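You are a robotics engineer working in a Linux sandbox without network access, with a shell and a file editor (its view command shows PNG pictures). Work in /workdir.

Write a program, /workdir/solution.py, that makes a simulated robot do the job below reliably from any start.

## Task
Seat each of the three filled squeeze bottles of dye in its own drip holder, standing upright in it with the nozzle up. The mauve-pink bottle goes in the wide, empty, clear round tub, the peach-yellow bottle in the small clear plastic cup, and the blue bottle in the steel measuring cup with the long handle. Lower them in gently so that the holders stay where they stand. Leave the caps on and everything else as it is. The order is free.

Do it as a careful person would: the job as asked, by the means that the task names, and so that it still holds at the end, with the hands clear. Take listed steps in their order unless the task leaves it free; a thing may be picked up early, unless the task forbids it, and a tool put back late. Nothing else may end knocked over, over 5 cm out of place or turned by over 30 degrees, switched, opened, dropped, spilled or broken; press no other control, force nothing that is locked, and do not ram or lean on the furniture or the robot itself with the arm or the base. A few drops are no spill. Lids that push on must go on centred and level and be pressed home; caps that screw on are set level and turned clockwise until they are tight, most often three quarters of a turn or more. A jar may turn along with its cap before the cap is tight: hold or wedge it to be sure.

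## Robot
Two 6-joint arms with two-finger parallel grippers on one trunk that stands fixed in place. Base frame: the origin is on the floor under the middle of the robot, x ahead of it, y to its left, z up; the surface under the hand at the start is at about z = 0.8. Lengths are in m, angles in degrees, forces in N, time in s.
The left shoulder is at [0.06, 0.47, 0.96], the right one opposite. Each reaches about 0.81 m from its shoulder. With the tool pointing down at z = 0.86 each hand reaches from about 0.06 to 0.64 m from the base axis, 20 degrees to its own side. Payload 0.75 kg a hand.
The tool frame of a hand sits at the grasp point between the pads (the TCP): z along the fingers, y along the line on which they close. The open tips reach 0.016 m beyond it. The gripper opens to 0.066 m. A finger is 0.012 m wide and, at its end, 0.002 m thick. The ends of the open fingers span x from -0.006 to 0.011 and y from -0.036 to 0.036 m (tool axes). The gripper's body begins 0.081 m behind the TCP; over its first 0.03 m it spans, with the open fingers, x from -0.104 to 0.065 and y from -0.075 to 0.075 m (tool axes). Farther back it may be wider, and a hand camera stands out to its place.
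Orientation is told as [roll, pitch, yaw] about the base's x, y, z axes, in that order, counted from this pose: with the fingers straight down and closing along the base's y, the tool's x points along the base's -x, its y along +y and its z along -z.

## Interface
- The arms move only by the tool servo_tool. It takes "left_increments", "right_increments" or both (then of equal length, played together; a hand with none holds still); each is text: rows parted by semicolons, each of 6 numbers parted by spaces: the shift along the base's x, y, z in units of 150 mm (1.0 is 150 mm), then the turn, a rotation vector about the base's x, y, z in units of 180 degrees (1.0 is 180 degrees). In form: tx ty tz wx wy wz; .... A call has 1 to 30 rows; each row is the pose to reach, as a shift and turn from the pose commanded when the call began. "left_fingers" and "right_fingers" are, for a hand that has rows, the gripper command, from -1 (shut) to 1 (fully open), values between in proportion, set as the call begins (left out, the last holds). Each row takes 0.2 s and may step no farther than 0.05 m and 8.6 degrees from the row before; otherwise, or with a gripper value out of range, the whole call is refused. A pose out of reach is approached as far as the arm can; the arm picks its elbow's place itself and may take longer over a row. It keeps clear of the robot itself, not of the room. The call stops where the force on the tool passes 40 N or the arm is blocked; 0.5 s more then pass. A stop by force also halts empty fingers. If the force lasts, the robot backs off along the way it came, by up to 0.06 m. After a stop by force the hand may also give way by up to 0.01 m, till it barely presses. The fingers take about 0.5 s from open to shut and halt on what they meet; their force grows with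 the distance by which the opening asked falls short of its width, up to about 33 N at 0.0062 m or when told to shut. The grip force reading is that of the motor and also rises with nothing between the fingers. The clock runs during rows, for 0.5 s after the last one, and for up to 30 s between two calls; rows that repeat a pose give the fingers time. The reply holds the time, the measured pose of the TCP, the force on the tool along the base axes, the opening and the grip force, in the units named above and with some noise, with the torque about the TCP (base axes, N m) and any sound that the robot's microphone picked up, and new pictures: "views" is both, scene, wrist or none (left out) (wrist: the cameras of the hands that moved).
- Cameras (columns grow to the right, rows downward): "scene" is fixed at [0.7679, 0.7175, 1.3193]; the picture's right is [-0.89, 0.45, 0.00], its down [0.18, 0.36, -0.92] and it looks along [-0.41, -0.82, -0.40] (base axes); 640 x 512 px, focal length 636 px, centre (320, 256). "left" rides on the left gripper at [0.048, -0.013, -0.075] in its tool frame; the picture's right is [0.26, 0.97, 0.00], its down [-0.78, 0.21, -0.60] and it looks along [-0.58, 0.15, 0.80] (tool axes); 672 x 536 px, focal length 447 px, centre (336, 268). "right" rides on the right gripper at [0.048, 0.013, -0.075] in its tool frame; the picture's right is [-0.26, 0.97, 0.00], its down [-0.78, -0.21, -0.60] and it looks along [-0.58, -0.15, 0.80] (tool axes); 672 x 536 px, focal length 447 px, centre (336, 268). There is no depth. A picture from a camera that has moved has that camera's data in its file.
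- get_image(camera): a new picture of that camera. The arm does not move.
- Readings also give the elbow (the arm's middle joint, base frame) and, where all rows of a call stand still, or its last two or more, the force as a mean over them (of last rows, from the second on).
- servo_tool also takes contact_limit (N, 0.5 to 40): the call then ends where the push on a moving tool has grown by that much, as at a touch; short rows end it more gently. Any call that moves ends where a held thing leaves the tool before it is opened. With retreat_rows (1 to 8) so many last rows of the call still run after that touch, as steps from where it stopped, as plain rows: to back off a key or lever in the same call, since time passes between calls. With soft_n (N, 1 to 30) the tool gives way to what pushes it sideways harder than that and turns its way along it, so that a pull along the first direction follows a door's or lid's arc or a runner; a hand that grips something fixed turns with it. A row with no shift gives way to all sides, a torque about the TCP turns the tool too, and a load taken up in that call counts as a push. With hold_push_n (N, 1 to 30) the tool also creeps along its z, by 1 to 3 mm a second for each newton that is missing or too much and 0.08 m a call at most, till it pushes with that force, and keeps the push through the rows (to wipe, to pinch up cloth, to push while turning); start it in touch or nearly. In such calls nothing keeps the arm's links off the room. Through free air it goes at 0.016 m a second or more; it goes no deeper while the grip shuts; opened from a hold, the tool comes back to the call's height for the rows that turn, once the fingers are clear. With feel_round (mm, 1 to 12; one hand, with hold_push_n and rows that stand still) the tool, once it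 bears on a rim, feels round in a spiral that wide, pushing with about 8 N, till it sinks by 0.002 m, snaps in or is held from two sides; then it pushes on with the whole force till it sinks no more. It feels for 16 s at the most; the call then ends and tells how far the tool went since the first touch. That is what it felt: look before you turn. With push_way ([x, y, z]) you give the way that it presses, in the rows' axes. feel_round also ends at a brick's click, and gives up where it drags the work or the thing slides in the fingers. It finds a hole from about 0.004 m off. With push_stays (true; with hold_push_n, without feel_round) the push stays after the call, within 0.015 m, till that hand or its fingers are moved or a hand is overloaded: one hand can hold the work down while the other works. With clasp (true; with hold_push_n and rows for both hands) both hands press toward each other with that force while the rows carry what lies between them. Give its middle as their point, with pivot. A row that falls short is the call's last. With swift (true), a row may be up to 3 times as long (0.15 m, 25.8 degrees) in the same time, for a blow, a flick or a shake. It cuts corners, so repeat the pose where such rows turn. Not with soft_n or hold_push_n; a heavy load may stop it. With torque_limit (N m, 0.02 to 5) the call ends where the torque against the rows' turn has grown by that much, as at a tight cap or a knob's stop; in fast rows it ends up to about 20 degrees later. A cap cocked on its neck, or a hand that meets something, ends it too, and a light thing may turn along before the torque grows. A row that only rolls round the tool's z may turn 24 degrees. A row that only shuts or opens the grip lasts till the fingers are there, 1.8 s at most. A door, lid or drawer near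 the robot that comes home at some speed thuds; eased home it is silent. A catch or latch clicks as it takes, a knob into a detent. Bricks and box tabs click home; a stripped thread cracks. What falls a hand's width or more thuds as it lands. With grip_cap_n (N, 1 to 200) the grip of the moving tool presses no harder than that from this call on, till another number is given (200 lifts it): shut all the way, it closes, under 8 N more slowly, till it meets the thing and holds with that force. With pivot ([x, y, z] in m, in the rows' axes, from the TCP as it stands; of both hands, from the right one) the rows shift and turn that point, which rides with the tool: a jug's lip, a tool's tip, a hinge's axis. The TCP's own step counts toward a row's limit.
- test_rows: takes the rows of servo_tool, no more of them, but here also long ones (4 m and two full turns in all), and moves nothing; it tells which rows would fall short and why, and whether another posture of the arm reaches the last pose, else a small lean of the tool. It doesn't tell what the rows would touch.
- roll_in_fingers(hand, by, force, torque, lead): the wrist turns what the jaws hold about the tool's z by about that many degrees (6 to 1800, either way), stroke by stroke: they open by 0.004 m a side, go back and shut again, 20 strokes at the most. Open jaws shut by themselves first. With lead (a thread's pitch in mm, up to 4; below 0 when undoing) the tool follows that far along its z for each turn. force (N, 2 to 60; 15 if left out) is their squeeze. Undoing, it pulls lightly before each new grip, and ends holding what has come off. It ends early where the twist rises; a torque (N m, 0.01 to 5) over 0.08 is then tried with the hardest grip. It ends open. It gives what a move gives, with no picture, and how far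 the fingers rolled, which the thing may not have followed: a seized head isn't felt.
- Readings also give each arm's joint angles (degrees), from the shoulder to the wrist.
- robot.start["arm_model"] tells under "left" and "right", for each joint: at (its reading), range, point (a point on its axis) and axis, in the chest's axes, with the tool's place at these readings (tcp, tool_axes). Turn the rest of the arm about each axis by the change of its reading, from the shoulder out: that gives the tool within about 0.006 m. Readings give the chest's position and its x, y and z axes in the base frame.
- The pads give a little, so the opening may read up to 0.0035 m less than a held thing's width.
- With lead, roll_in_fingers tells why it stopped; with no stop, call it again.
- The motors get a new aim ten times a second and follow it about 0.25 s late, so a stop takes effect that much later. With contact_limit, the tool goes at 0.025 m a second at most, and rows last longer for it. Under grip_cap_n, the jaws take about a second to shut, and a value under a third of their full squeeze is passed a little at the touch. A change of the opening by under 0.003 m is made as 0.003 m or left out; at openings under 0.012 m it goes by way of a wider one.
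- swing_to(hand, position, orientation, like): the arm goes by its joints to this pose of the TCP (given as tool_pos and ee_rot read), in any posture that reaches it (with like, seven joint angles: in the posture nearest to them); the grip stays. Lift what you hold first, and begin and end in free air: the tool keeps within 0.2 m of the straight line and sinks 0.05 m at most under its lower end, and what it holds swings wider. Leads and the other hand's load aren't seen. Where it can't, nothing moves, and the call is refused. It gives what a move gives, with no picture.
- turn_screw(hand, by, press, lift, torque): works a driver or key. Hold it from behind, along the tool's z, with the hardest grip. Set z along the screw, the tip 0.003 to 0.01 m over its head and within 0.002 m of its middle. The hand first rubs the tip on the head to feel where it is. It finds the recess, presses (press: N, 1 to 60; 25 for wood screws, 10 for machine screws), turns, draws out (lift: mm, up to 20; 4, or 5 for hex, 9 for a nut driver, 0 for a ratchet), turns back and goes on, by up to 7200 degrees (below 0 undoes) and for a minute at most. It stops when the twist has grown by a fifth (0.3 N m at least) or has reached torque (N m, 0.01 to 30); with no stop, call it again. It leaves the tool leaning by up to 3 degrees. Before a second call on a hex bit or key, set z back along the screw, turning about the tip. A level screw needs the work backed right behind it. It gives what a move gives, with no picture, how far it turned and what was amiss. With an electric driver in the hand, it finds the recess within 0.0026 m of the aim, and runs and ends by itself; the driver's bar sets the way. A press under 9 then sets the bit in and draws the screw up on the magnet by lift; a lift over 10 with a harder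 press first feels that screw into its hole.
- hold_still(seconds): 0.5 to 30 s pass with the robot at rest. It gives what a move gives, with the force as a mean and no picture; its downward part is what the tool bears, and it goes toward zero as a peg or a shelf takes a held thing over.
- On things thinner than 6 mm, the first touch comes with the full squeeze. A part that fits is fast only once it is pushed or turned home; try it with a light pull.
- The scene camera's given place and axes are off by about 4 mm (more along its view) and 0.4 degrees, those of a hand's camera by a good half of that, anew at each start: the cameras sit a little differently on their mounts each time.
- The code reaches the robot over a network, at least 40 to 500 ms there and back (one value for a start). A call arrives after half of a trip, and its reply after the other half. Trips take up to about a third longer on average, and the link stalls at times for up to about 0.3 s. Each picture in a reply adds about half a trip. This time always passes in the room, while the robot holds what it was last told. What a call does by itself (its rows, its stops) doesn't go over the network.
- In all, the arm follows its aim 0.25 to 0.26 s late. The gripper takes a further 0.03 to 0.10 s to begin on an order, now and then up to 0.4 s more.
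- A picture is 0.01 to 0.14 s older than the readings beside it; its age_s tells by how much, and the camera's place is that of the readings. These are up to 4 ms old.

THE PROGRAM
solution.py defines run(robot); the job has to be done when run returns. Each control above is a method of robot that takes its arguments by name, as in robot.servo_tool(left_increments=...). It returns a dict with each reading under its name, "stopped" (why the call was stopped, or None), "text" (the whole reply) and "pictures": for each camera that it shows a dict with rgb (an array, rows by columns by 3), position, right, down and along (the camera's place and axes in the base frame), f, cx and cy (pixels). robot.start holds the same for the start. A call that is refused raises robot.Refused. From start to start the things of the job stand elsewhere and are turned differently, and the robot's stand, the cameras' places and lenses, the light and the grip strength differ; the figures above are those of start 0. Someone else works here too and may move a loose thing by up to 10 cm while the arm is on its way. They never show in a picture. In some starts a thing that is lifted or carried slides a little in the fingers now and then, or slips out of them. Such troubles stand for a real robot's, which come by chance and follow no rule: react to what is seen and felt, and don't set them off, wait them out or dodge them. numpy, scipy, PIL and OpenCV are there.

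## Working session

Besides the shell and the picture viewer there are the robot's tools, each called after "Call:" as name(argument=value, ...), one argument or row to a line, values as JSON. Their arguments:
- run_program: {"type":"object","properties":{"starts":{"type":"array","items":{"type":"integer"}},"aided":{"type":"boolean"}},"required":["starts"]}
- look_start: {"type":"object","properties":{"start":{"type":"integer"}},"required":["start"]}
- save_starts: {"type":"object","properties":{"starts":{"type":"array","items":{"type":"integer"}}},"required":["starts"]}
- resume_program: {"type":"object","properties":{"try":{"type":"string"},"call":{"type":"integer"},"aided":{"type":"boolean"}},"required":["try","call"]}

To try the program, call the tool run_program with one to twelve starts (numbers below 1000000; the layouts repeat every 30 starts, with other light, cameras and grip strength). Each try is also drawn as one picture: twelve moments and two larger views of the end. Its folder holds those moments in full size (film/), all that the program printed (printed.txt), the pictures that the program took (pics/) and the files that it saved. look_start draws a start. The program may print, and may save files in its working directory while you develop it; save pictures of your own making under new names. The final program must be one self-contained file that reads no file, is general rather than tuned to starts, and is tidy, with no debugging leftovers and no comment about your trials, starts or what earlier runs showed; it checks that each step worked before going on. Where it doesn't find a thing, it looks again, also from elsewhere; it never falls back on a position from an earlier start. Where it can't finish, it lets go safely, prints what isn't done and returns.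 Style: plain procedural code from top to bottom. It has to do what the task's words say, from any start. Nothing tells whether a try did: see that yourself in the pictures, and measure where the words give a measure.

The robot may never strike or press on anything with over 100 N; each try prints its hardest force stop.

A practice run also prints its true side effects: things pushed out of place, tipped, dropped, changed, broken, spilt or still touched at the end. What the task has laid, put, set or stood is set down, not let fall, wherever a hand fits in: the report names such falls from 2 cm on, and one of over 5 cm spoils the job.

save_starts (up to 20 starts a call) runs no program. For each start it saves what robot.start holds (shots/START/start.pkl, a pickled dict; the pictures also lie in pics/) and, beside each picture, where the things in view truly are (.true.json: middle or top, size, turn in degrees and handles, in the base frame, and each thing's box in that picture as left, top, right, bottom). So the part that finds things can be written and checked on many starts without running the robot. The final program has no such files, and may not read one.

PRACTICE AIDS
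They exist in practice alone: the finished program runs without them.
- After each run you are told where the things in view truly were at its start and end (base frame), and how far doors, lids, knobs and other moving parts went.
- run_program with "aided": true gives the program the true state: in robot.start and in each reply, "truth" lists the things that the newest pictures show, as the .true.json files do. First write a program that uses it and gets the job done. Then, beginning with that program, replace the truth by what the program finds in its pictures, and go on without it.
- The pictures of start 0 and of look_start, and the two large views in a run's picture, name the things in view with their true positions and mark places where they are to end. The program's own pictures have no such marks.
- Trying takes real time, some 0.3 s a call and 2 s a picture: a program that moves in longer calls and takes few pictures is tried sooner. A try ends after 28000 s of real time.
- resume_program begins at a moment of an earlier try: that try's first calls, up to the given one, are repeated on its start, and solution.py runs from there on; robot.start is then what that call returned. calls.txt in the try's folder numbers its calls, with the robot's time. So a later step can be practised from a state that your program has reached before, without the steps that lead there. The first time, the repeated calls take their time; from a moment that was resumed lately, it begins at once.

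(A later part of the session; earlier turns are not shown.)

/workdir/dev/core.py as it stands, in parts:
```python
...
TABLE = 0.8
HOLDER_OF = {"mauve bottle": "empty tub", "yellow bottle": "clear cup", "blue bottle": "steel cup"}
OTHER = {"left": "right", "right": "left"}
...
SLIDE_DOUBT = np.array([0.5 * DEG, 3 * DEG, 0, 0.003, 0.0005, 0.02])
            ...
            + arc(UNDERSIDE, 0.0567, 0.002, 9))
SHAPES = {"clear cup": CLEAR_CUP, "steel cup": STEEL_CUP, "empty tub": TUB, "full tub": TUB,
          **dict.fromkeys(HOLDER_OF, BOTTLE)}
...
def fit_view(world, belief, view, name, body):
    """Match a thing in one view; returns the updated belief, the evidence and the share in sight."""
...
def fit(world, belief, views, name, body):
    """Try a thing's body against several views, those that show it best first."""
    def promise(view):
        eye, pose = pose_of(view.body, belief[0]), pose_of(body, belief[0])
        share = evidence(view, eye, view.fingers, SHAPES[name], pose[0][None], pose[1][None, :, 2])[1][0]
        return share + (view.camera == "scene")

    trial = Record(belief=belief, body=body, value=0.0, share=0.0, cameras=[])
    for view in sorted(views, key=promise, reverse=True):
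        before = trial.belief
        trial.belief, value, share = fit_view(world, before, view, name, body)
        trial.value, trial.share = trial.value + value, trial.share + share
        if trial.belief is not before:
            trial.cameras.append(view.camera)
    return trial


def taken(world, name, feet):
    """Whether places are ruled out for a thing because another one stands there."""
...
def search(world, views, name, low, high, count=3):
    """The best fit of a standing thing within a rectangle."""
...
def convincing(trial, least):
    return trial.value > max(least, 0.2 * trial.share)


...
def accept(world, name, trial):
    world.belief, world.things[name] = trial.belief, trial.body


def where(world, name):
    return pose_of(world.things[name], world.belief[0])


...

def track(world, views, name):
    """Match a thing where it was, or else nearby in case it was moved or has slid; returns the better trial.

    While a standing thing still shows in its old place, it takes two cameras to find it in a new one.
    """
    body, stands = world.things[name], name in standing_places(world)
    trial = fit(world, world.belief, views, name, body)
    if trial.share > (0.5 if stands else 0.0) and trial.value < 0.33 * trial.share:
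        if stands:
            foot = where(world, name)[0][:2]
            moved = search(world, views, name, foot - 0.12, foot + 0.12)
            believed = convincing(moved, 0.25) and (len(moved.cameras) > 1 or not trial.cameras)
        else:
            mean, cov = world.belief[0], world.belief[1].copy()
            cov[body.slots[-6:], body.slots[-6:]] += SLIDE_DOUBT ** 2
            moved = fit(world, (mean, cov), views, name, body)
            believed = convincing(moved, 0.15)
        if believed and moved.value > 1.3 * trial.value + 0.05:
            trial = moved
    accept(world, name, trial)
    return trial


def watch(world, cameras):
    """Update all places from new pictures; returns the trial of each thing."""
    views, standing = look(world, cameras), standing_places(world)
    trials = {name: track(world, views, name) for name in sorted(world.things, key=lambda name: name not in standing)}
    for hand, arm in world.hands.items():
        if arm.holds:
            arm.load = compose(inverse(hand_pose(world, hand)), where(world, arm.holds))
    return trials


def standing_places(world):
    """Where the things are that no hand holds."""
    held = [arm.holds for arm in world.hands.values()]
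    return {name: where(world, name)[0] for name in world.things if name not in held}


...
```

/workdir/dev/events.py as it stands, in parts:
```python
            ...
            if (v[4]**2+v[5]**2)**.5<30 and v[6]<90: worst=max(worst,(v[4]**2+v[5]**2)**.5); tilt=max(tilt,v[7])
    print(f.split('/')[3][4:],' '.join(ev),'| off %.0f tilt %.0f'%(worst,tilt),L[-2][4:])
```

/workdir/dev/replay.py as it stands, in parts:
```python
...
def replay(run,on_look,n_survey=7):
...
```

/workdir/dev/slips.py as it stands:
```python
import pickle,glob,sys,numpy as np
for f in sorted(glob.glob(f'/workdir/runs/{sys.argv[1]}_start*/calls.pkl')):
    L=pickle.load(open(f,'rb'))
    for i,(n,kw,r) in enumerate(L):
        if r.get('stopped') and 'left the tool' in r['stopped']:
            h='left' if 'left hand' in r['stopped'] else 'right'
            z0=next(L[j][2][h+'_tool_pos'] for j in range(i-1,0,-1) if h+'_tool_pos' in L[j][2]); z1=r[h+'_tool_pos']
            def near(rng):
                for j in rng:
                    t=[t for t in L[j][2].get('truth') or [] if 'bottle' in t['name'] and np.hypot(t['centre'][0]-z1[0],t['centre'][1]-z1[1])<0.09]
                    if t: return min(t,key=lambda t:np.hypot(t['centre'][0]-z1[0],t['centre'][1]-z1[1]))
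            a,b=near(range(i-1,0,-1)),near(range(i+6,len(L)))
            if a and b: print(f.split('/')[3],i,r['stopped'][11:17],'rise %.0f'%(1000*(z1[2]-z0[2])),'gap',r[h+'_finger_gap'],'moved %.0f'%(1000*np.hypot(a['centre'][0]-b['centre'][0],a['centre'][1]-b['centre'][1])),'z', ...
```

Call:
run_program(
  starts=[102,121,122,123,124,125,126,127,128,129,130,131],
  aided=true,
)

```text
start 102: the program ran to its end; ended at 401 s after 231 calls; force stops 0; side effects: none; picture: runs/016_start102/film.png
truly, at the start (base frame, m): yellow dye bottle middle [0.439, -0.286, 0.885], turned -131.0 degrees; clear mixing cup middle [0.674, -0.32, 0.84], turned 83.0 degrees; fuchsia dye bottle middle [0.483, 0.11, 0.885], turned 136.0 degrees; clean dye tub middle [0.66, 0.141, 0.846], turned -106.0 degrees; turquoise dye bottle middle [0.56, -0.058, 0.885], turned -7.0 degrees; measuring cup middle [0.764, -0.154, 0.826], turned 5.0 degrees; red nozzle tip middle [0.483, 0.11, 1.003], turned 136.0 degrees; red nozzle tip middle [0.439, -0.286, 1.003], turned -131.0 degrees; nozzle cap middle [0.483, 0.11, 0.982], turned 136.0 degrees; nozzle cap middle [0.439, -0.286, 0.982], turned -131.0 degrees; red nozzle tip middle [0.56, -0.058, 1.003], turned -7.0 degrees; nozzle cap middle [0.56, -0.058, 0.982], turned -7.0 degrees
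truly, at the end (base frame, m): yellow dye bottle middle [0.673, -0.319, 0.889], turned -163.0 degrees; clear mixing cup middle [0.673, -0.319, 0.84], turned 83.0 degrees; fuchsia dye bottle middle [0.664, 0.141, 0.889], turned 168.0 degrees; clean dye tub middle [0.66, 0.141, 0.846], turned -106.0 degrees; turquoise dye bottle middle [0.723, -0.155, 0.889], turned 4.0 degrees; measuring cup middle [0.764, -0.154, 0.826], turned 5.0 degrees; round dye tub middle [0.496, -0.501, 0.846], turned -80.0 degrees; pink cloth bundle middle [0.496, -0.502, 0.834]; red nozzle tip middle [0.673, -0.319, 1.007], turned -163.0 degrees; nozzle cap middle [0.673, -0.319, 0.986], turned -163.0 degrees

start 121: the program ran to its end; ended at 385 s after 213 calls; force stops 0; side effects: none; picture: runs/016_start121/film.png
truly, at the start (base frame, m): yellow dye bottle middle [0.391, -0.317, 0.885], turned 169.0 degrees; clear mixing cup middle [0.528, -0.219, 0.84], turned 68.0 degrees; fuchsia dye bottle middle [0.488, 0.142, 0.885], turned 101.0 degrees; clean dye tub middle [0.542, 0.305, 0.846], turned 27.0 degrees; turquoise dye bottle middle [0.411, 0.068, 0.885], turned 100.0 degrees; measuring cup middle [0.413, -0.06, 0.826], turned -168.0 degrees; red nozzle tip middle [0.411, 0.068, 1.003], turned 100.0 degrees; nozzle cap middle [0.411, 0.068, 0.982], turned 100.0 degrees; red nozzle tip middle [0.488, 0.142, 1.003], turned 101.0 degrees; red nozzle tip middle [0.391, -0.317, 1.003], turned 169.0 degrees; nozzle cap middle [0.488, 0.142, 0.982], turned 101.0 degrees; nozzle cap middle [0.391, -0.317, 0.982], turned 169.0 degrees; round dye tub middle [0.396, -0.451, 0.846], turned -80.0 degrees; pink cloth bundle middle [0.396, -0.452, 0.834]
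truly, at the end (base frame, m): yellow dye bottle middle [0.53, -0.218, 0.889], turned 159.0 degrees; clear mixing cup middle [0.53, -0.219, 0.84], turned 65.0 degrees; fuchsia dye bottle middle [0.543, 0.305, 0.889], turned 115.0 degrees; clean dye tub middle [0.542, 0.305, 0.846], turned 27.0 degrees; turquoise dye bottle middle [0.456, -0.049, 0.889], turned 80.0 degrees; measuring cup middle [0.413, -0.06, 0.826], turned -168.0 degrees; red nozzle tip middle [0.543, 0.305, 1.006], turned 115.0 degrees; nozzle cap middle [0.543, 0.305, 0.985], turned 115.0 degrees; red nozzle tip middle [0.53, -0.218, 1.007], turned 159.0 degrees; round dye tub middle [0.396, -0.451, 0.846], turned -80.0 degrees; pink cloth bundle middle [0.396, -0.452, 0.834]; nozzle cap middle [0.53, -0.218, 0.986], turned 159.0 degrees; red nozzle tip middle [0.456, -0.049, 1.007], turned 80.0 degrees

start 122: the program ran to its end; ended at 320 s after 217 calls; force stops 0; side effects: none; picture: runs/016_start122/film.png
truly, at the start (base frame, m): yellow dye bottle middle [0.32, -0.071, 0.885], turned 24.0 degrees; clear mixing cup middle [0.589, -0.256, 0.84], turned -2.0 degrees; fuchsia dye bottle middle [0.337, 0.144, 0.885], turned 75.0 degrees; clean dye tub middle [0.543, 0.174, 0.846], turned 91.0 degrees; turquoise dye bottle middle [0.303, 0.064, 0.885], turned 56.0 degrees; measuring cup middle [0.588, -0.007, 0.826], turned -103.0 degrees; red nozzle tip middle [0.32, -0.071, 1.003], turned 24.0 degrees; red nozzle tip middle [0.303, 0.064, 1.003], turned 56.0 degrees; red nozzle tip middle [0.337, 0.144, 1.003], turned 75.0 degrees; nozzle cap middle [0.32, -0.071, 0.982], turned 24.0 degrees; nozzle cap middle [0.303, 0.064, 0.982], turned 56.0 degrees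; nozzle cap middle [0.337, 0.144, 0.982], turned 75.0 degrees; round dye tub middle [0.396, -0.401, 0.846], turned -80.0 degrees; pink cloth bundle middle [0.396, -0.402, 0.834]
truly, at the end (base frame, m): yellow dye bottle middle [0.59, -0.254, 0.889], turned 65.0 degrees; clear mixing cup middle [0.589, -0.255, 0.84], turned -2.0 degrees; fuchsia dye bottle middle [0.544, 0.171, 0.889], turned 109.0 degrees; clean dye tub middle [0.543, 0.174, 0.846], turned 91.0 degrees; turquoise dye bottle middle [0.599, 0.032, 0.889], turned 66.0 degrees; measuring cup middle [0.588, -0.007, 0.826], turned -103.0 degrees; round dye tub middle [0.396, -0.401, 0.846], turned -80.0 degrees; pink cloth bundle middle [0.396, -0.402, 0.834]; red nozzle tip middle [0.59, -0.254, 1.007], turned 65.0 degrees; nozzle cap middle [0.59, -0.254, 0.986], turned 65.0 degrees; red nozzle tip middle [0.544, 0.171, 1.006], turned 109.0 degrees; nozzle cap middle [0.544, 0.171, 0.985], turned 109.0 degrees; square dye tub middle [0.581, -0.404, 0.838], turned -86.0 degrees; red cloth bundle middle [0.581, -0.404, 0.827]

start 123: the program ran to its end; ended at 507 s after 264 calls; force stops 0; side effects: none; picture: runs/016_start123/film.png
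truly, at the start (base frame, m): yellow dye bottle middle [0.392, -0.229, 0.885], turned -13.0 degrees; clear mixing cup middle [0.577, -0.237, 0.84], turned -131.0 degrees; fuchsia dye bottle middle [0.348, 0.31, 0.885], turned -10.0 degrees; clean dye tub middle [0.624, 0.312, 0.846], turned -84.0 degrees; turquoise dye bottle middle [0.369, -0.022, 0.885], turned -70.0 degrees; measuring cup middle [0.568, 0.04, 0.826], turned 140.0 degrees; red nozzle tip middle [0.348, 0.31, 1.003], turned -10.0 degrees; red nozzle tip middle [0.369, -0.022, 1.003], turned -70.0 degrees; nozzle cap middle [0.348, 0.31, 0.982], turned -10.0 degrees; nozzle cap middle [0.369, -0.022, 0.982], turned -70.0 degrees; red nozzle tip middle [0.392, -0.229, 1.003], turned -13.0 degrees; nozzle cap middle [0.392, -0.229, 0.982], turned -13.0 degrees; round dye tub middle [0.446, -0.401, 0.846], turned -80.0 degrees; pink cloth bundle middle [0.446, -0.402, 0.834]
truly, at the end (base frame, m): yellow dye bottle middle [0.577, -0.235, 0.889], turned -10.0 degrees; clear mixing cup middle [0.577, -0.235, 0.84], turned -130.0 degrees; fuchsia dye bottle middle [0.624, 0.31, 0.889], turned -86.0 degrees; clean dye tub middle [0.624, 0.312, 0.846], turned -84.0 degrees; turquoise dye bottle middle [0.602, 0.011, 0.889], turned -80.0 degrees; measuring cup middle [0.568, 0.04, 0.826], turned 140.0 degrees; red nozzle tip middle [0.576, -0.235, 1.007], turned -10.0 degrees; round dye tub middle [0.446, -0.401, 0.846], turned -80.0 degrees; pink cloth bundle middle [0.446, -0.402, 0.834]; red nozzle tip middle [0.624, 0.31, 1.006], turned -86.0 degrees; nozzle cap middle [0.577, -0.235, 0.986], turned -10.0 degrees; nozzle cap middle [0.624, 0.31, 0.985], turned -86.0 degrees

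start 124: the program ran to its end; ended at 346 s after 211 calls; force stops 0; side effects: none; picture: runs/016_start124/film.png
truly, at the start (base frame, m): yellow dye bottle middle [0.4, -0.351, 0.885], turned 169.0 degrees; clear mixing cup middle [0.541, -0.358, 0.84], turned -85.0 degrees; fuchsia dye bottle middle [0.275, 0.046, 0.885], turned -150.0 degrees; clean dye tub middle [0.539, 0.181, 0.846], turned -1.0 degrees; turquoise dye bottle middle [0.307, -0.091, 0.885], turned 89.0 degrees; measuring cup middle [0.549, -0.141, 0.826], turned 35.0 degrees; red nozzle tip middle [0.275, 0.046, 1.003], turned -150.0 degrees; red nozzle tip middle [0.4, -0.351, 1.003], turned 169.0 degrees; nozzle cap middle [0.275, 0.046, 0.982], turned -150.0 degrees; nozzle cap middle [0.4, -0.351, 0.982], turned 169.0 degrees; red nozzle tip middle [0.307, -0.091, 1.003], turned 89.0 degrees; nozzle cap middle [0.307, -0.091, 0.982], turned 89.0 degrees; round dye tub middle [0.396, -0.501, 0.846], turned -80.0 degrees; pink cloth bundle middle [0.396, -0.502, 0.834]; square dye tub middle [0.581, -0.504, 0.838], turned -86.0 degrees; red cloth bundle middle [0.581, -0.504, 0.827]
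truly, at the end (base frame, m): yellow dye bottle middle [0.542, -0.358, 0.889], turned -176.0 degrees; clear mixing cup middle [0.541, -0.358, 0.84], turned -84.0 degrees; fuchsia dye bottle middle [0.54, 0.181, 0.889], turned -133.0 degrees; clean dye tub middle [0.539, 0.181, 0.846], turned -1.0 degrees; turquoise dye bottle middle [0.515, -0.162, 0.889], turned 82.0 degrees; measuring cup middle [0.549, -0.141, 0.826], turned 35.0 degrees; red nozzle tip middle [0.542, -0.358, 1.007], turned -176.0 degrees; nozzle cap middle [0.542, -0.358, 0.986], turned -176.0 degrees; red nozzle tip middle [0.54, 0.181, 1.006], turned -133.0 degrees; round dye tub middle [0.396, -0.501, 0.846], turned -80.0 degrees; pink cloth bundle middle [0.396, -0.502, 0.834]; red nozzle tip middle [0.515, -0.162, 1.007], turned 82.0 degrees; nozzle cap middle [0.54, 0.181, 0.985], turned -133.0 degrees; nozzle cap middle [0.515, -0.162, 0.986], turned 82.0 degrees

start 125: the program ran to its end; ended at 362 s after 214 calls; force stops 0; side effects: none; picture: runs/016_start125/film.png
truly, at the start (base frame, m): yellow dye bottle middle [0.325, -0.245, 0.885], turned 12.0 degrees; clear mixing cup middle [0.421, -0.15, 0.84], turned 8.0 degrees; fuchsia dye bottle middle [0.481, 0.336, 0.885], turned -55.0 degrees; clean dye tub middle [0.526, 0.158, 0.846], turned 101.0 degrees; turquoise dye bottle middle [0.331, 0.168, 0.885], turned 139.0 degrees; measuring cup middle [0.576, -0.045, 0.826], turned 28.0 degrees; red nozzle tip middle [0.331, 0.168, 1.003], turned 139.0 degrees; nozzle cap middle [0.331, 0.168, 0.982], turned 139.0 degrees; red nozzle tip middle [0.328, -0.245, 1.003], turned 12.0 degrees; nozzle cap middle [0.327, -0.245, 0.982], turned 12.0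 degrees; red nozzle tip middle [0.481, 0.336, 1.003], turned -55.0 degrees; nozzle cap middle [0.481, 0.336, 0.982], turned -55.0 degrees; round dye tub middle [0.446, -0.401, 0.846], turned -80.0 degrees; pink cloth bundle middle [0.446, -0.402, 0.834]
truly, at the end (base frame, m): yellow dye bottle middle [0.422, -0.149, 0.889], turned 33.0 degrees; clear mixing cup middle [0.422, -0.149, 0.84], turned 9.0 degrees; fuchsia dye bottle middle [0.528, 0.159, 0.889], turned 3.0 degrees; clean dye tub middle [0.526, 0.158, 0.846], turned 101.0 degrees; turquoise dye bottle middle [0.54, -0.063, 0.889], turned 97.0 degrees; measuring cup middle [0.577, -0.044, 0.826], turned 28.0 degrees; red nozzle tip middle [0.422, -0.149, 1.007], turned 33.0 degrees; nozzle cap middle [0.422, -0.149, 0.986], turned 33.0 degrees; round dye tub middle [0.446, -0.401, 0.846], turned -80.0 degrees; pink cloth bundle middle [0.446, -0.402, 0.834]; red nozzle tip middle [0.528, 0.159, 1.006], turned 3.0 degrees; nozzle cap middle [0.528, 0.159, 0.985], turned 3.0 degrees

start 126: the program ran to its end; ended at 332 s after 225 calls; force stops 0; side effects: none; picture: runs/016_start126/film.png
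truly, at the start (base frame, m): yellow dye bottle middle [0.442, -0.139, 0.885], turned 149.0 degrees; clear mixing cup middle [0.579, -0.284, 0.84], turned 21.0 degrees; fuchsia dye bottle middle [0.35, 0.243, 0.885], turned 111.0 degrees; clean dye tub middle [0.615, 0.271, 0.846], turned -3.0 degrees; turquoise dye bottle middle [0.527, 0.074, 0.885], turned 68.0 degrees; measuring cup middle [0.687, -0.119, 0.826], turned -63.0 degrees; red nozzle tip middle [0.35, 0.243, 1.003], turned 111.0 degrees; nozzle cap middle [0.35, 0.243, 0.982], turned 111.0 degrees; red nozzle tip middle [0.442, -0.139, 1.003], turned 149.0 degrees; nozzle cap middle [0.442, -0.139, 0.982], turned 149.0 degrees; red nozzle tip middle [0.527, 0.074, 1.003], turned 68.0 degrees; nozzle cap middle [0.527, 0.074, 0.982], turned 68.0 degrees
truly, at the end (base frame, m): yellow dye bottle middle [0.58, -0.284, 0.889], turned 123.0 degrees; clear mixing cup middle [0.58, -0.284, 0.84], turned 21.0 degrees; fuchsia dye bottle middle [0.616, 0.27, 0.889], turned 103.0 degrees; clean dye tub middle [0.615, 0.271, 0.846], turned -3.0 degrees; turquoise dye bottle middle [0.668, -0.078, 0.889], turned 51.0 degrees; measuring cup middle [0.687, -0.119, 0.826], turned -63.0 degrees; red nozzle tip middle [0.58, -0.284, 1.007], turned 123.0 degrees; nozzle cap middle [0.58, -0.284, 0.986], turned 123.0 degrees; round dye tub middle [0.446, -0.451, 0.846], turned -80.0 degrees; pink cloth bundle middle [0.446, -0.452, 0.834]; red nozzle tip middle [0.616, 0.27, 1.006], turned 103.0 degrees; nozzle cap middle [0.616, 0.27, 0.985], turned 103.0 degrees

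start 127: the program ran to its end; ended at 339 s after 222 calls; force stops 0; side effects: none; picture: runs/016_start127/film.png
truly, at the start (base frame, m): yellow dye bottle middle [0.5, -0.348, 0.885], turned 86.0 degrees; clear mixing cup middle [0.597, -0.287, 0.84], turned -73.0 degrees; fuchsia dye bottle middle [0.45, 0.145, 0.885], turned 81.0 degrees; clean dye tub middle [0.578, 0.144, 0.846], turned -11.0 degrees; turquoise dye bottle middle [0.376, -0.031, 0.885], turned 78.0 degrees; measuring cup middle [0.549, -0.097, 0.826], turned 28.0 degrees; red nozzle tip middle [0.376, -0.031, 1.003], turned 78.0 degrees; nozzle cap middle [0.376, -0.031, 0.982], turned 78.0 degrees; red nozzle tip middle [0.5, -0.348, 1.003], turned 86.0 degrees; red nozzle tip middle [0.45, 0.145, 1.003], turned 81.0 degrees; nozzle cap middle [0.5, -0.348, 0.982], turned 86.0 degrees; nozzle cap middle [0.45, 0.145, 0.982], turned 81.0 degrees; round dye tub middle [0.396, -0.501, 0.846], turned -80.0 degrees; pink cloth bundle middle [0.396, -0.502, 0.834]; square dye tub middle [0.581, -0.504, 0.838], turned -86.0 degrees; red cloth bundle middle [0.581, -0.504, 0.827]
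truly, at the end (base frame, m): yellow dye bottle middle [0.598, -0.286, 0.889], turned 148.0 degrees; clear mixing cup middle [0.598, -0.286, 0.84], turned -73.0 degrees; fuchsia dye bottle middle [0.578, 0.14, 0.889], turned 62.0 degrees; clean dye tub middle [0.578, 0.144, 0.846], turned -11.0 degrees; turquoise dye bottle middle [0.514, -0.118, 0.889], turned 62.0 degrees; measuring cup middle [0.549, -0.097, 0.826], turned 28.0 degrees; red nozzle tip middle [0.598, -0.286, 1.007], turned 148.0 degrees; round dye tub middle [0.396, -0.501, 0.846], turned -80.0 degrees; pink cloth bundle middle [0.396, -0.502, 0.834]; nozzle cap middle [0.598, -0.286, 0.986], turned 148.0 degrees; red nozzle tip middle [0.514, -0.118, 1.007], turned 62.0 degrees; nozzle cap middle [0.514, -0.118, 0.986], turned 62.0 degrees; red nozzle tip middle [0.578, 0.14, 1.006], turned 62.0 degrees

start 128: the program ran to its end; ended at 311 s after 220 calls; force stops 0; side effects: none; picture: runs/016_start128/film.png
truly, at the start (base frame, m): yellow dye bottle middle [0.416, -0.309, 0.885], turned -69.0 degrees; clear mixing cup middle [0.584, -0.311, 0.84], turned 33.0 degrees; fuchsia dye bottle middle [0.473, 0.246, 0.885], turned -92.0 degrees; clean dye tub middle [0.544, 0.082, 0.846], turned 18.0 degrees; turquoise dye bottle middle [0.376, -0.17, 0.885], turned -153.0 degrees; measuring cup middle [0.59, -0.137, 0.826], turned -154.0 degrees; red nozzle tip middle [0.376, -0.17, 1.003], turned -153.0 degrees; nozzle cap middle [0.376, -0.17, 0.982], turned -153.0 degrees; red nozzle tip middle [0.416, -0.309, 1.003], turned -69.0 degrees; nozzle cap middle [0.416, -0.309, 0.982], turned -69.0 degrees; red nozzle tip middle [0.473, 0.246, 1.003], turned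 -92.0 degrees; nozzle cap middle [0.473, 0.246, 0.982], turned -92.0 degrees; round dye tub middle [0.396, -0.501, 0.846], turned -80.0 degrees; pink cloth bundle middle [0.396, -0.502, 0.834]
truly, at the end (base frame, m): yellow dye bottle middle [0.585, -0.311, 0.889], turned -47.0 degrees; clear mixing cup middle [0.584, -0.311, 0.84], turned 33.0 degrees; fuchsia dye bottle middle [0.544, 0.081, 0.889], turned -88.0 degrees; clean dye tub middle [0.544, 0.082, 0.846], turned 18.0 degrees; turquoise dye bottle middle [0.628, -0.115, 0.889], turned -126.0 degrees; measuring cup middle [0.59, -0.137, 0.826], turned -154.0 degrees; red nozzle tip middle [0.585, -0.311, 1.007], turned -47.0 degrees; nozzle cap middle [0.585, -0.311, 0.986], turned -47.0 degrees; round dye tub middle [0.396, -0.501, 0.846], turned -80.0 degrees; pink cloth bundle middle [0.396, -0.502, 0.834]

start 129: the program ran to its end; ended at 403 s after 253 calls; force stops 0; side effects: none; picture: runs/016_start129/film.png
truly, at the start (base frame, m): yellow dye bottle middle [0.393, -0.185, 0.885], turned -96.0 degrees; clear mixing cup middle [0.445, -0.313, 0.84], turned 90.0 degrees; fuchsia dye bottle middle [0.381, 0.261, 0.885], turned 77.0 degrees; clean dye tub middle [0.435, 0.117, 0.846], turned 27.0 degrees; turquoise dye bottle middle [0.382, -0.033, 0.885], turned 91.0 degrees; measuring cup middle [0.59, -0.1, 0.826], turned 84.0 degrees; red nozzle tip middle [0.393, -0.185, 1.003], turned -96.0 degrees; red nozzle tip middle [0.382, -0.033, 1.003], turned 91.0 degrees; nozzle cap middle [0.393, -0.185, 0.982], turned -96.0 degrees; nozzle cap middle [0.382, -0.033, 0.982], turned 91.0 degrees; red nozzle tip middle [0.381, 0.261, 1.003], turned 77.0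 degrees; nozzle cap middle [0.381, 0.261, 0.982], turned 77.0 degrees; round dye tub middle [0.396, -0.451, 0.846], turned -80.0 degrees; pink cloth bundle middle [0.396, -0.452, 0.834]
truly, at the end (base frame, m): yellow dye bottle middle [0.446, -0.313, 0.889], turned -118.0 degrees; clear mixing cup middle [0.446, -0.313, 0.84], turned 90.0 degrees; fuchsia dye bottle middle [0.438, 0.118, 0.889], turned 91.0 degrees; clean dye tub middle [0.435, 0.117, 0.846], turned 27.0 degrees; turquoise dye bottle middle [0.586, -0.141, 0.889], turned 85.0 degrees; measuring cup middle [0.59, -0.1, 0.826], turned 84.0 degrees; red nozzle tip middle [0.446, -0.313, 1.007], turned -118.0 degrees; nozzle cap middle [0.446, -0.313, 0.986], turned -118.0 degrees; round dye tub middle [0.396, -0.451, 0.846], turned -80.0 degrees; pink cloth bundle middle [0.396, -0.452, 0.834]; red nozzle tip middle [0.438, 0.118, 1.006], turned 91.0 degrees; nozzle cap middle [0.438, 0.118, 0.985], turned 91.0 degrees; red nozzle tip middle [0.586, -0.141, 1.007], turned 85.0 degrees; square dye tub middle [0.581, -0.454, 0.838], turned -86.0 degrees

start 130: the program ran to its end; ended at 347 s after 215 calls; force stops 0; side effects: none; picture: runs/016_start130/film.png
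truly, at the start (base frame, m): yellow dye bottle middle [0.344, -0.287, 0.885], turned -55.0 degrees; clear mixing cup middle [0.554, -0.305, 0.84], turned -168.0 degrees; fuchsia dye bottle middle [0.474, 0.228, 0.885], turned -160.0 degrees; clean dye tub middle [0.547, 0.099, 0.846], turned -169.0 degrees; turquoise dye bottle middle [0.346, 0.035, 0.885], turned 43.0 degrees; measuring cup middle [0.535, -0.135, 0.826], turned -176.0 degrees; red nozzle tip middle [0.346, 0.035, 1.003], turned 43.0 degrees; nozzle cap middle [0.346, 0.035, 0.982], turned 43.0 degrees; red nozzle tip middle [0.344, -0.287, 1.003], turned -55.0 degrees; nozzle cap middle [0.344, -0.287, 0.982], turned -55.0 degrees; red nozzle tip middle [0.474, 0.228, 1.003], turned -160.0 degrees; nozzle cap middle [0.474, 0.228, 0.982], turned -160.0 degrees; round dye tub middle [0.446, -0.501, 0.846], turned -80.0 degrees; pink cloth bundle middle [0.446, -0.502, 0.834]
truly, at the end (base frame, m): yellow dye bottle middle [0.555, -0.304, 0.889], turned -50.0 degrees; clear mixing cup middle [0.555, -0.304, 0.84], turned -167.0 degrees; fuchsia dye bottle middle [0.548, 0.098, 0.889], turned -142.0 degrees; clean dye tub middle [0.547, 0.099, 0.846], turned -169.0 degrees; turquoise dye bottle middle [0.578, -0.129, 0.889], turned 15.0 degrees; measuring cup middle [0.535, -0.135, 0.826], turned -176.0 degrees; red nozzle tip middle [0.555, -0.304, 1.007], turned -50.0 degrees; nozzle cap middle [0.555, -0.304, 0.986], turned -50.0 degrees; round dye tub middle [0.446, -0.501, 0.846], turned -80.0 degrees; pink cloth bundle middle [0.446, -0.502, 0.834]; red nozzle tip middle [0.578, -0.129, 1.007], turned 15.0 degrees; red nozzle tip middle [0.548, 0.098, 1.006], turned -142.0 degrees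; nozzle cap middle [0.578, -0.129, 0.986], turned 15.0 degrees

start 131: the program ran to its end; ended at 345 s after 222 calls; force stops 0; side effects: none; picture: runs/016_start131/film.png
truly, at the start (base frame, m): yellow dye bottle middle [0.344, -0.26, 0.885], turned -117.0 degrees; clear mixing cup middle [0.605, -0.255, 0.84], turned 88.0 degrees; fuchsia dye bottle middle [0.341, 0.242, 0.885], turned -9.0 degrees; clean dye tub middle [0.579, 0.24, 0.846], turned 14.0 degrees; turquoise dye bottle middle [0.382, 0.057, 0.885], turned 180.0 degrees; measuring cup middle [0.5, -0.117, 0.826], turned -46.0 degrees; red nozzle tip middle [0.382, 0.057, 1.003], turned 180.0 degrees; red nozzle tip middle [0.341, 0.242, 1.003], turned -9.0 degrees; nozzle cap middle [0.382, 0.057, 0.982], turned 180.0 degrees; red nozzle tip middle [0.344, -0.26, 1.003], turned -117.0 degrees; nozzle cap middle [0.341, 0.242, 0.982], turned -9.0 degrees; nozzle cap middle [0.344, -0.26, 0.982], turned -117.0 degrees
truly, at the end (base frame, m): yellow dye bottle middle [0.606, -0.255, 0.889], turned -92.0 degrees; clear mixing cup middle [0.607, -0.255, 0.84], turned 88.0 degrees; fuchsia dye bottle middle [0.578, 0.236, 0.889], turned -19.0 degrees; clean dye tub middle [0.579, 0.24, 0.846], turned 14.0 degrees; turquoise dye bottle middle [0.473, -0.087, 0.889], turned 163.0 degrees; measuring cup middle [0.501, -0.117, 0.826], turned -46.0 degrees; round dye tub middle [0.396, -0.501, 0.846], turned -80.0 degrees; pink cloth bundle middle [0.396, -0.502, 0.834]; red nozzle tip middle [0.578, 0.236, 1.006], turned -19.0 degrees; red nozzle tip middle [0.606, -0.255, 1.007], turned -92.0 degrees; nozzle cap middle [0.578, 0.236, 0.985], turned -19.0 degrees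; nozzle cap middle [0.606, -0.255, 0.986], turned -92.0 degrees; red nozzle tip middle [0.473, -0.087, 1.007], turned 163.0 degrees; nozzle cap middle [0.473, -0.087, 0.986], turned 163.0 degrees
```

```bash
cd /workdir && python3 dev/events.py 016; python3 dev/slips.py 016; grep -v "^ look" runs/016_start123/diag.txt | cut -c1-190 | head -60
```

```text
start102 S7 |m:L30 |y:R35 |b:R25 new-clear@L24 take@160 |b:R25 new-clear@L28 carry@181 | off 4 tilt 2 calls 231 clock 400.6 cpu 68
start121 S7 |y:R45 |m:L45 |b:R45 | off 3 tilt 1 calls 213 clock 384.3 cpu 41
start122 S7 |m:L45 |y:R45 |b:L30 | off 3 tilt 1 calls 217 clock 320.3 cpu 38
start123 S7 |m:L45 |y:R40 |b:L25 carry@179 seat@179 PUTDOWN |b:L25 | off 3 tilt 1 calls 264 clock 506.3 cpu 47
start124 S7 |m:L45 |y:R45 |b:R45 | off 2 tilt 1 calls 211 clock 345.4 cpu 39
start125 S7 |b:R25 |m:L45 |y:R45 | off 3 tilt 1 calls 214 clock 361.8 cpu 36
start126 S7 |y:R45 |m:L40 |b:R20 | off 3 tilt 1 calls 225 clock 332.2 cpu 40
start127 S7 |m:L45 |b:R45 |y:R45 carry@174 | off 5 tilt 1 calls 222 clock 338.5 cpu 44
start128 S7 |m:L45 |b:R35 |y:R45 | off 4 tilt 1 calls 220 clock 310.7 cpu 39
start129 S7 |m:L45 |y:R45 !! 103 slip carry@106 seat@106 PUTDOWN |y:R45 |b:R45 carry@204 | off 3 tilt 1 calls 253 clock 402.9 cpu 40
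start130 S7 |m:L45 |y:R45 |b:R45 | off 3 tilt 1 calls 215 clock 346.3 cpu 37
start131 S7 |m:L45 |b:R45 |y:R45 | off 4 tilt 1 calls 222 clock 345.2 cpu 59
016_start129 103 row 8  rise 82 gap 0.036 moved 2 z 0.885 tilt 0 at stop 0.885 0
survey call 22 {'clear cup': ('[574.2 -236.8]', '[-2.8 0.0 0.3]'), 'steel cup': ('[599.0 12.2]', '[-1.2 -0.6 -0.4]'), 'yellow bottle': ('[389.1 -228.1]', '[-2.9 0.9 0.0]'), 'mauve bottle': (
PLAN ('mauve bottle', 'left', 'pitch 45', 'cost 0.98')
 take -> True call 34 gaps [0.0474, 0.0659]
 post_lookout -> True call 35 gaps [0.0474, 0.0659]
    held: rel [-275.2 0.9 0.2] tilt [-0.3 0.1] slide [-0.1 0.1] [-0.0 -0.0 0.2] gap 0.0474 TRUE rel [-277.0 1.0 1.0] tilt 2
    held: rel [-278.4 -1.0 138.4] tilt [0.4 0.4] slide [-0.1 0.4] [-0.2 0.0 0.1] gap 0.0472 TRUE rel [-279.0 -1.0 139.0] tilt 2
 carry -> True call 45 gaps [0.0472, 0.0659]
    held: rel [-8.0 -0.7 138.3] tilt [3.9 1.5] slide [-0.6 0.8] [-0.3 0.0 1.2] gap 0.0472 TRUE rel [-3.0 0.0 139.0] tilt 5
    held: rel [-2.5 -0.4 109.7] tilt [0.6 0.1] slide [-0.8 0.9] [-0.3 0.0 1.8] gap 0.0472 TRUE rel [-2.0 -1.0 111.0] tilt 1
    held: rel [-1.6 -1.2 78.9] tilt [0.2 0.2] slide [-0.8 0.9] [-0.3 0.1 2.2] gap 0.0472 TRUE rel [-2.0 -1.0 79.0] tilt 1
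    held: rel [0.0 2.4 17.2] tilt [-0.0 -0.3] slide [-0.9 0.8] [-0.3 0.1 2.0] gap 0.0472 TRUE rel [-1.0 1.0 17.0] tilt 0
    held: rel [0.5 -1.3 3.8] tilt [-0.1 0.1] slide [-1.0 1.3] [-0.3 0.1 2.4] gap 0.0472 TRUE rel [0.0 -2.0 4.0] tilt 0
 lower -> True call 75 gaps [0.0472, 0.0659]
 seat -> True call 75 gaps [0.0472, 0.0659]
 let_go -> None call 78 gaps [0.0659, 0.0659]
PLAN ('yellow bottle', 'right', 'pitch 40', 'cost 0.67')
 take -> True call 98 gaps [0.0659, 0.0467]
 post_lookout -> True call 99 gaps [0.0659, 0.0467]
    held: rel [-185.1 8.2 0.0] tilt [0.2 0.0] slide [-0.0 0.1] [0.1 0.0 0.1] gap 0.0466 TRUE rel [-185.0 8.0 0.0] tilt 0
    held: rel [-184.9 6.9 136.4] tilt [-0.1 0.1] slide [0.0 -0.1] [0.2 0.1 0.0] gap 0.0466 TRUE rel [-185.0 6.0 136.0] tilt 0
 carry -> True call 108 gaps [0.0659, 0.0466]
    held: rel [1.4 1.4 132.6] tilt [-0.9 -1.3] slide [-0.0 -0.0] [0.3 0.1 -0.8] gap 0.0466 TRUE rel [0.0 0.0 133.0] tilt 2
    held: rel [-0.4 -1.1 95.6] tilt [0.1 0.3] slide [-0.0 0.0] [0.3 0.1 -1.0] gap 0.0466 TRUE rel [-1.0 0.0 95.0] tilt 0
    held: rel [-0.3 -1.3 66.0] tilt [0.0 0.4] slide [-0.0 -0.0] [0.3 0.1 -0.8] gap 0.0466 TRUE rel [-1.0 0.0 66.0] tilt 0
    held: rel [1.2 -0.8 18.3] tilt [-0.1 0.2] slide [-0.1 -0.1] [0.4 0.1 -1.1] gap 0.0466 TRUE rel [2.0 2.0 18.0] tilt 0
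    held: rel [-0.1 5.2 1.0] tilt [-0.2 -0.6] slide [0.2 0.5] [-0.0 0.2 -3.5] gap 0.0466 TRUE rel [0.0 0.0 4.0] tilt 0
 lower -> True call 143 gaps [0.0659, 0.0466]
 seat -> True call 143 gaps [0.0659, 0.0466]
 let_go -> None call 146 gaps [0.0659, 0.0656]
PLAN ('blue bottle', 'left', 'pitch 25', 'cost 0.80')
 take -> True call 170 gaps [0.047, 0.0656]
 post_lookout -> True call 171 gaps [0.047, 0.0656]
    held: rel [-232.3 -33.8 1.7] tilt [-0.8 -0.0] slide [0.2 -0.6] [-0.2 0.0 0.7] gap 0.0470 TRUE rel [-232.2 -36.0 0.0] tilt 1
    held: rel [-230.3 -40.3 110.9] tilt [-3.9 1.0] slide [0.5 -4.0] [-2.5 -0.1 -31.0] gap 0.0437 TRUE rel [-237.2 -39.0 109.0] tilt 3
 carry -> False call 179 gaps [0.0437, 0.0656]
 seat -> False call 179 gaps [0.0437, 0.0656]
    held: rel [-232.3 -31.9 3.3] tilt [0.1 -0.2] slide [0.5 -3.7] [-2.9 -0.0 -30.2] gap 0.0435 TRUE rel [-232.2 -33.0 1.0] tilt 2
 put_down -> None call 191 gaps [0.0435, 0.0656]
 let_go -> None call 194 gaps [0.0656, 0.0656]
PLAN ('blue bottle', 'left', 'pitch 25', 'cost 0.79')
 take -> True call 215 gaps [0.0477, 0.0656]
 post_lookout -> True call 216 gaps [0.0477, 0.0656]
    held: rel [-233.8 -29.9 1.3] tilt [-0.3 -0.0] slide [0.0 0.0] [-0.1 0.0 0.2] gap 0.0477 TRUE rel [-233.2 -32.0 0.0] tilt 0
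    held: rel [-233.3 -32.0 142.0] tilt [-0.3 0.8] slide [0.0 -0.2] [-0.2 0.0 0.3] gap 0.0477 TRUE rel [-233.2 -34.0 141.0] tilt 1
 carry -> True call 226 gaps [0.0477, 0.0656]
    held: rel [1.1 -2.0 98.4] tilt [0.5 0.3] slide [-0.1 0.2] [0.1 -0.1 1.0] gap 0.0477 TRUE rel [2.8 -3.0 97.0] tilt 1
    held: rel [-3.0 -0.5 64.3] tilt [0.3 -0.0] slide [-0.2 0.0] [0.1 -0.1 0.1] gap 0.0477 TRUE rel [-1.2 -2.0 64.0] tilt 0
    held: rel [-0.1 0.5 39.4] tilt [0.1 -0.0] slide [-0.2 0.2] [0.1 -0.1 0.5] gap 0.0477 TRUE rel [0.8 -1.0 38.0] tilt 0
    held: rel [-0.1 1.3 18.4] tilt [0.2 -0.1] slide [-0.3 0.2] [0.1 -0.1 0.7] gap 0.0477 TRUE rel [1.8 -0.0 17.0] tilt 0
    held: rel [0.5 -1.1 4.6] tilt [-0.2 0.2] slide [-0.3 0.8] [0.2 -0.1 0.6] gap 0.0477 TRUE rel [1.8 -2.0 4.0] tilt 0
 lower -> True call 252 gaps [0.0477, 0.0656]
 seat -> True call 252 gaps [0.0477, 0.0656]
 let_go -> None call 255 gaps [0.0656, 0.0656]
END calls 264 clock 506.3 cpu 47
```

```bash
cd /workdir && grep -E "^ look (21|22|23|24|25|26|27|28|29) " runs/016_start102/diag.txt | cut -c1-260; python3 - <<'E'
import cv2,numpy as np,glob
r='runs/016_start102/'
fs=sorted(glob.glob(r+'look24_*'))+sorted(glob.glob(r+'look28_*'))
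print(fs)
ims=[cv2.resize(cv2.imread(f),(672,536)) for f in fs]
cv2.imwrite('view/a.png',np.vstack([np.hstack(ims[:2]),np.hstack(ims[2:4])]))
E
```

```text
 look 21 call 145 t252 rls: clear 0.53/1.5(-3,7,1) steel 0.95/2.4(-4,7,0) yello 0.66/1.3(-4,10,0) mauve 0.28/0.6(-6,7,-1) blue  0.74/1.5(-3,6,-1) empty 0.19/1.1(-4,7,0) full  0.45/1.0(-2,7,1)
 look 22 call 150 t268 s: clear 0.16/0.8(-3,7,1) steel 0.47/1.0(-4,8,0) yello 0.37/0.7(-4,9,0) mauve 0.29/0.6(-6,7,-1) blue  0.47/1.0(-3,7,-1) empty 0.11/0.7(-4,7,0) full  0.16/0.4(-1,7,1)
 look 23 call 154 t278 rs: clear 0.23/0.9(-3,7,1) steel 0.97/1.8(-4,8,0) yello 0.34/0.7(-4,9,-1) mauve 0.27/0.6(-6,8,-1) blue  0.75/1.6(-4,7,-1) empty 0.10/0.7(-4,7,0) full  0.16/0.4(-2,7,1)
 look 24 call 159 t284 rs: clear 0.41/1.4(-9,115,1)*NEW* steel 0.90/1.9(-5,8,0) yello 0.48/0.9(-4,9,-1) mauve 0.25/0.5(-6,8,-1) blue  0.74/1.6(-4,7,-2) empty 0.12/0.7(-4,7,-1) full  0.16/0.4(-2,7,1)
 look 25 call 164 t298 s: clear 0.33/1.0(-10,115,1) steel 0.48/1.0(-5,8,0) yello 0.46/0.9(-4,9,-1) mauve 0.29/0.6(-6,8,-1) blue  0.47/1.0(-4,7,-2) empty 0.10/0.7(-4,7,-1) full  0.15/0.4(-2,7,1)
 look 26 call 168 t307 rs: clear 0.32/2.0(-10,115,1) steel 0.96/1.9(-5,8,0) yello 0.48/0.9(-4,9,-1) mauve 0.28/0.6(-6,8,-1) blue  0.75/1.6(-4,7,-2) empty 0.10/0.7(-4,7,-1) full  0.16/0.4(-2,7,1)
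 look 27 call 173 t314 rs: clear 0.35/1.5(-10,115,0) steel 0.93/1.8(-5,8,0) yello 0.48/0.9(-4,9,-1) mauve 0.24/0.5(-6,8,-1) blue  0.75/1.6(-4,7,-2) empty 0.03/0.4(-4,7,-1) full  0.16/0.4(-2,7,1)
 look 28 call 181 t330 ls: clear 0.39/1.3(-4,9,0)*NEW* steel 0.86/2.0(-5,8,0) yello 0.37/0.7(-4,9,-1) mauve 0.21/0.4(-6,8,-1) empty 0.01/0.3(-5,8,-1) full  0.17/0.4(-2,8,1) blue  0.48/1.1(-6,8,-1)
 look 29 call 184 t333 ls: clear 0.42/1.4(-4,9,0) steel 0.85/2.0(-5,8,0) yello 0.37/0.7(-4,9,-1) mauve 0.41/0.8(-6,8,-1) empty 0.01/0.3(-5,8,-1) full  0.16/0.4(-2,8,1) blue  0.50/1.1(-6,7,-1)
['runs/016_start102/look24_right.jpg', 'runs/016_start102/look24_scene.jpg', 'runs/016_start102/look28_left.jpg', 'runs/016_start102/look28_scene.jpg']
```

View /workdir/view/a.png

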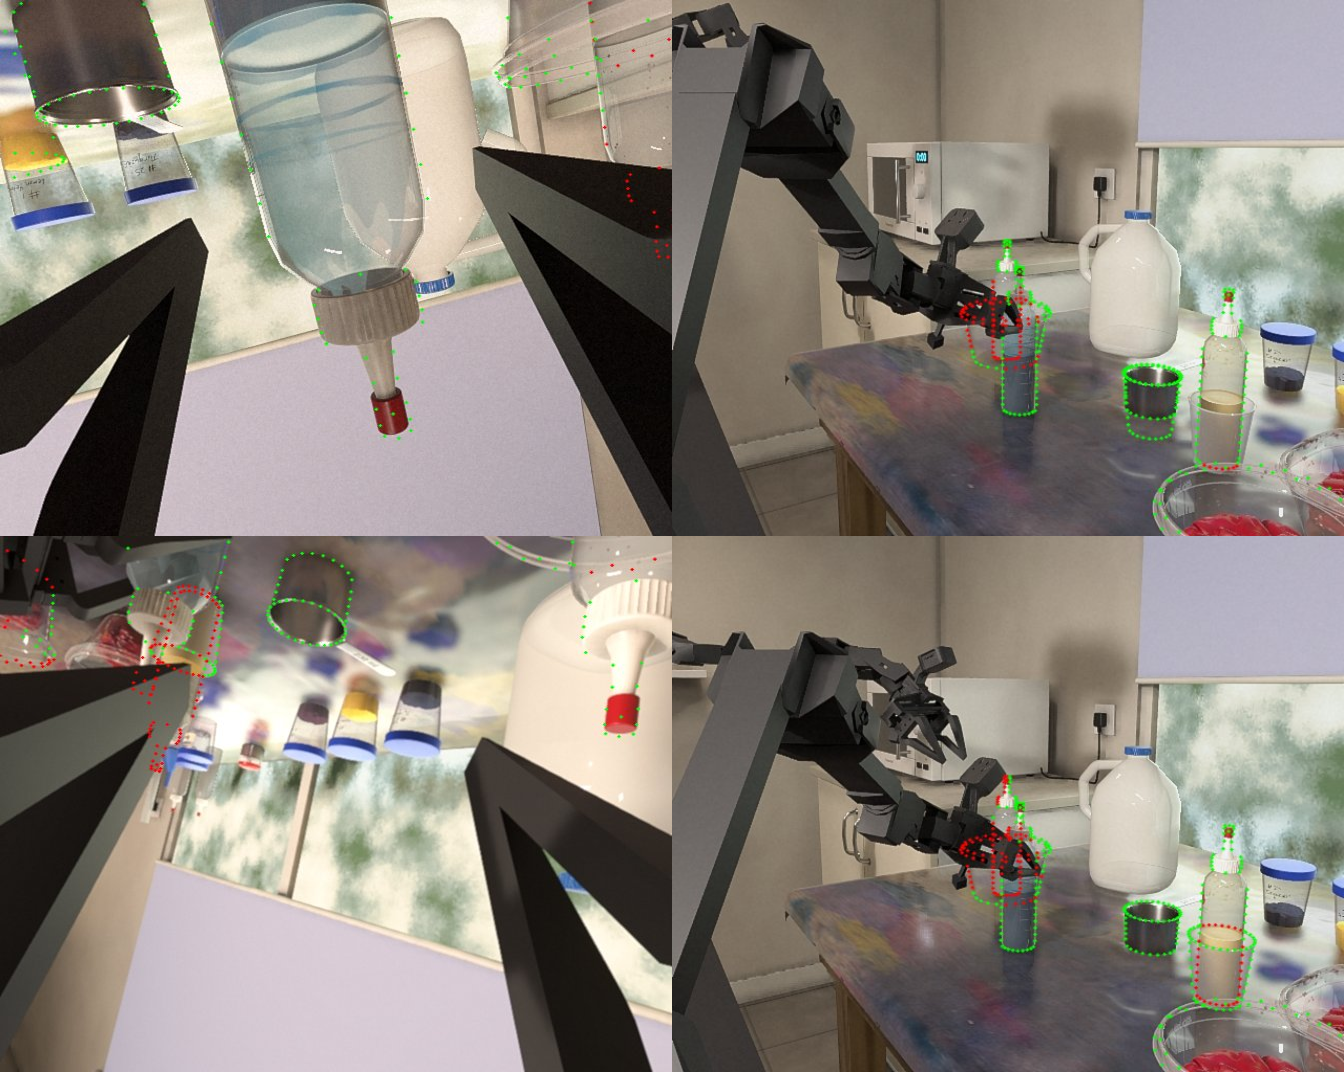

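```bash
cd /workdir && python3 - <<'E'
p='src/p2.py'; s=open(p).read()
a=s.index('def track(world'); b=s.index('def watch(world')
new='''def track(world, views, name):
    """Match a thing where it was, or else nearby in case it was moved or has slid; returns the trial taken.

    A standing thing's new place has to be much the better match, since other things' edges may mimic it.
    """
    body, stands = world.things[name], name in standing_places(world)
    trial = fit(world, world.belief, views, name, body)
    if trial.share > (0.5 if stands else 0.0) and trial.value < 0.33 * trial.share:
        if stands:
            foot = where(world, name)[0][:2]
            moved = search(world, views, name, foot - 0.12, foot + 0.12)
            least = max(0.25, trial.value + 0.3)
        else:
            mean, cov = world.belief[0], world.belief[1].copy()
            cov[body.slots[-6:], body.slots[-6:]] += SLIDE_DOUBT ** 2
            moved = fit(world, (mean, cov), views, name, body)
            least = max(0.15, 1.3 * trial.value + 0.05)
        if convincing(moved, least):
            trial = moved
    accept(world, name, trial)
    return trial


'''
s=s[:a]+new+s[b:]
s=s.replace('''    trial = Record(belief=belief, body=body, value=0.0, share=0.0, cameras=[])
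    for view in sorted(views, key=promise, reverse=True):
        before = trial.belief
        trial.belief, value, share = fit_view(world, before, view, name, body)
        trial.value, trial.share = trial.value + value, trial.share + share
        if trial.belief is not before:
            trial.cameras.append(view.camera)
    return trial
''','''    trial = Record(belief=belief, body=body, value=0.0, share=0.0)
    for view in sorted(views, key=promise, reverse=True):
        trial.belief, value, share = fit_view(world, trial.belief, view, name, body)
        trial.value, trial.share = trial.value + value, trial.share + share
    return trial
''')
open(p,'w').write(s)
E
grep -n "\.cameras" src/*.py dev/wrap.py; ./build.sh dev/wrap.py; awk 'length>120' dev/core.py
cat > dev/newcheck.py <<'E'
from replay import *
for run in sys.argv[1:]:
    last={}; worst=[0,None]
    def on(w,v,trials,T,i):
        for n in standing_places(w):
            if n in T and trials:
                h={'empty tub':0.046,'full tub':0.046,'clear cup':0.04,'steel cup':0.026}.get(n,0.085)
                p=where(w,n); e=np.linalg.norm((p[0]+h*p[1][:,2]-T[n][0])[:2])
                if e>0.016: print('  ',run,'call',i,n,'off %.0f'%(e*1000),'%.2f/%.2f'%(trials[n].value,trials[n].share))
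    replay(run,on); print(run,'done',flush=True)
E
cd dev; export OMP_NUM_THREADS=1 OPENBLAS_NUM_THREADS=1
(python3 newcheck.py 016_start102 015_start102 014_start70 016_start129 > ../view/n_a.txt 2>&1 & python3 newcheck.py 011_start40 014_start76 010_start45 010_start42 010_start46 013_start96 > ../view/n_b.txt 2>&1; wait); cat ../view/n_?.txt
```

```text
1339 dev/core.py
016_start102 done
015_start102 done
014_start70 done
016_start129 done
011_start40 done
014_start76 done
010_start45 done
010_start42 done
010_start46 done
013_start96 done
```

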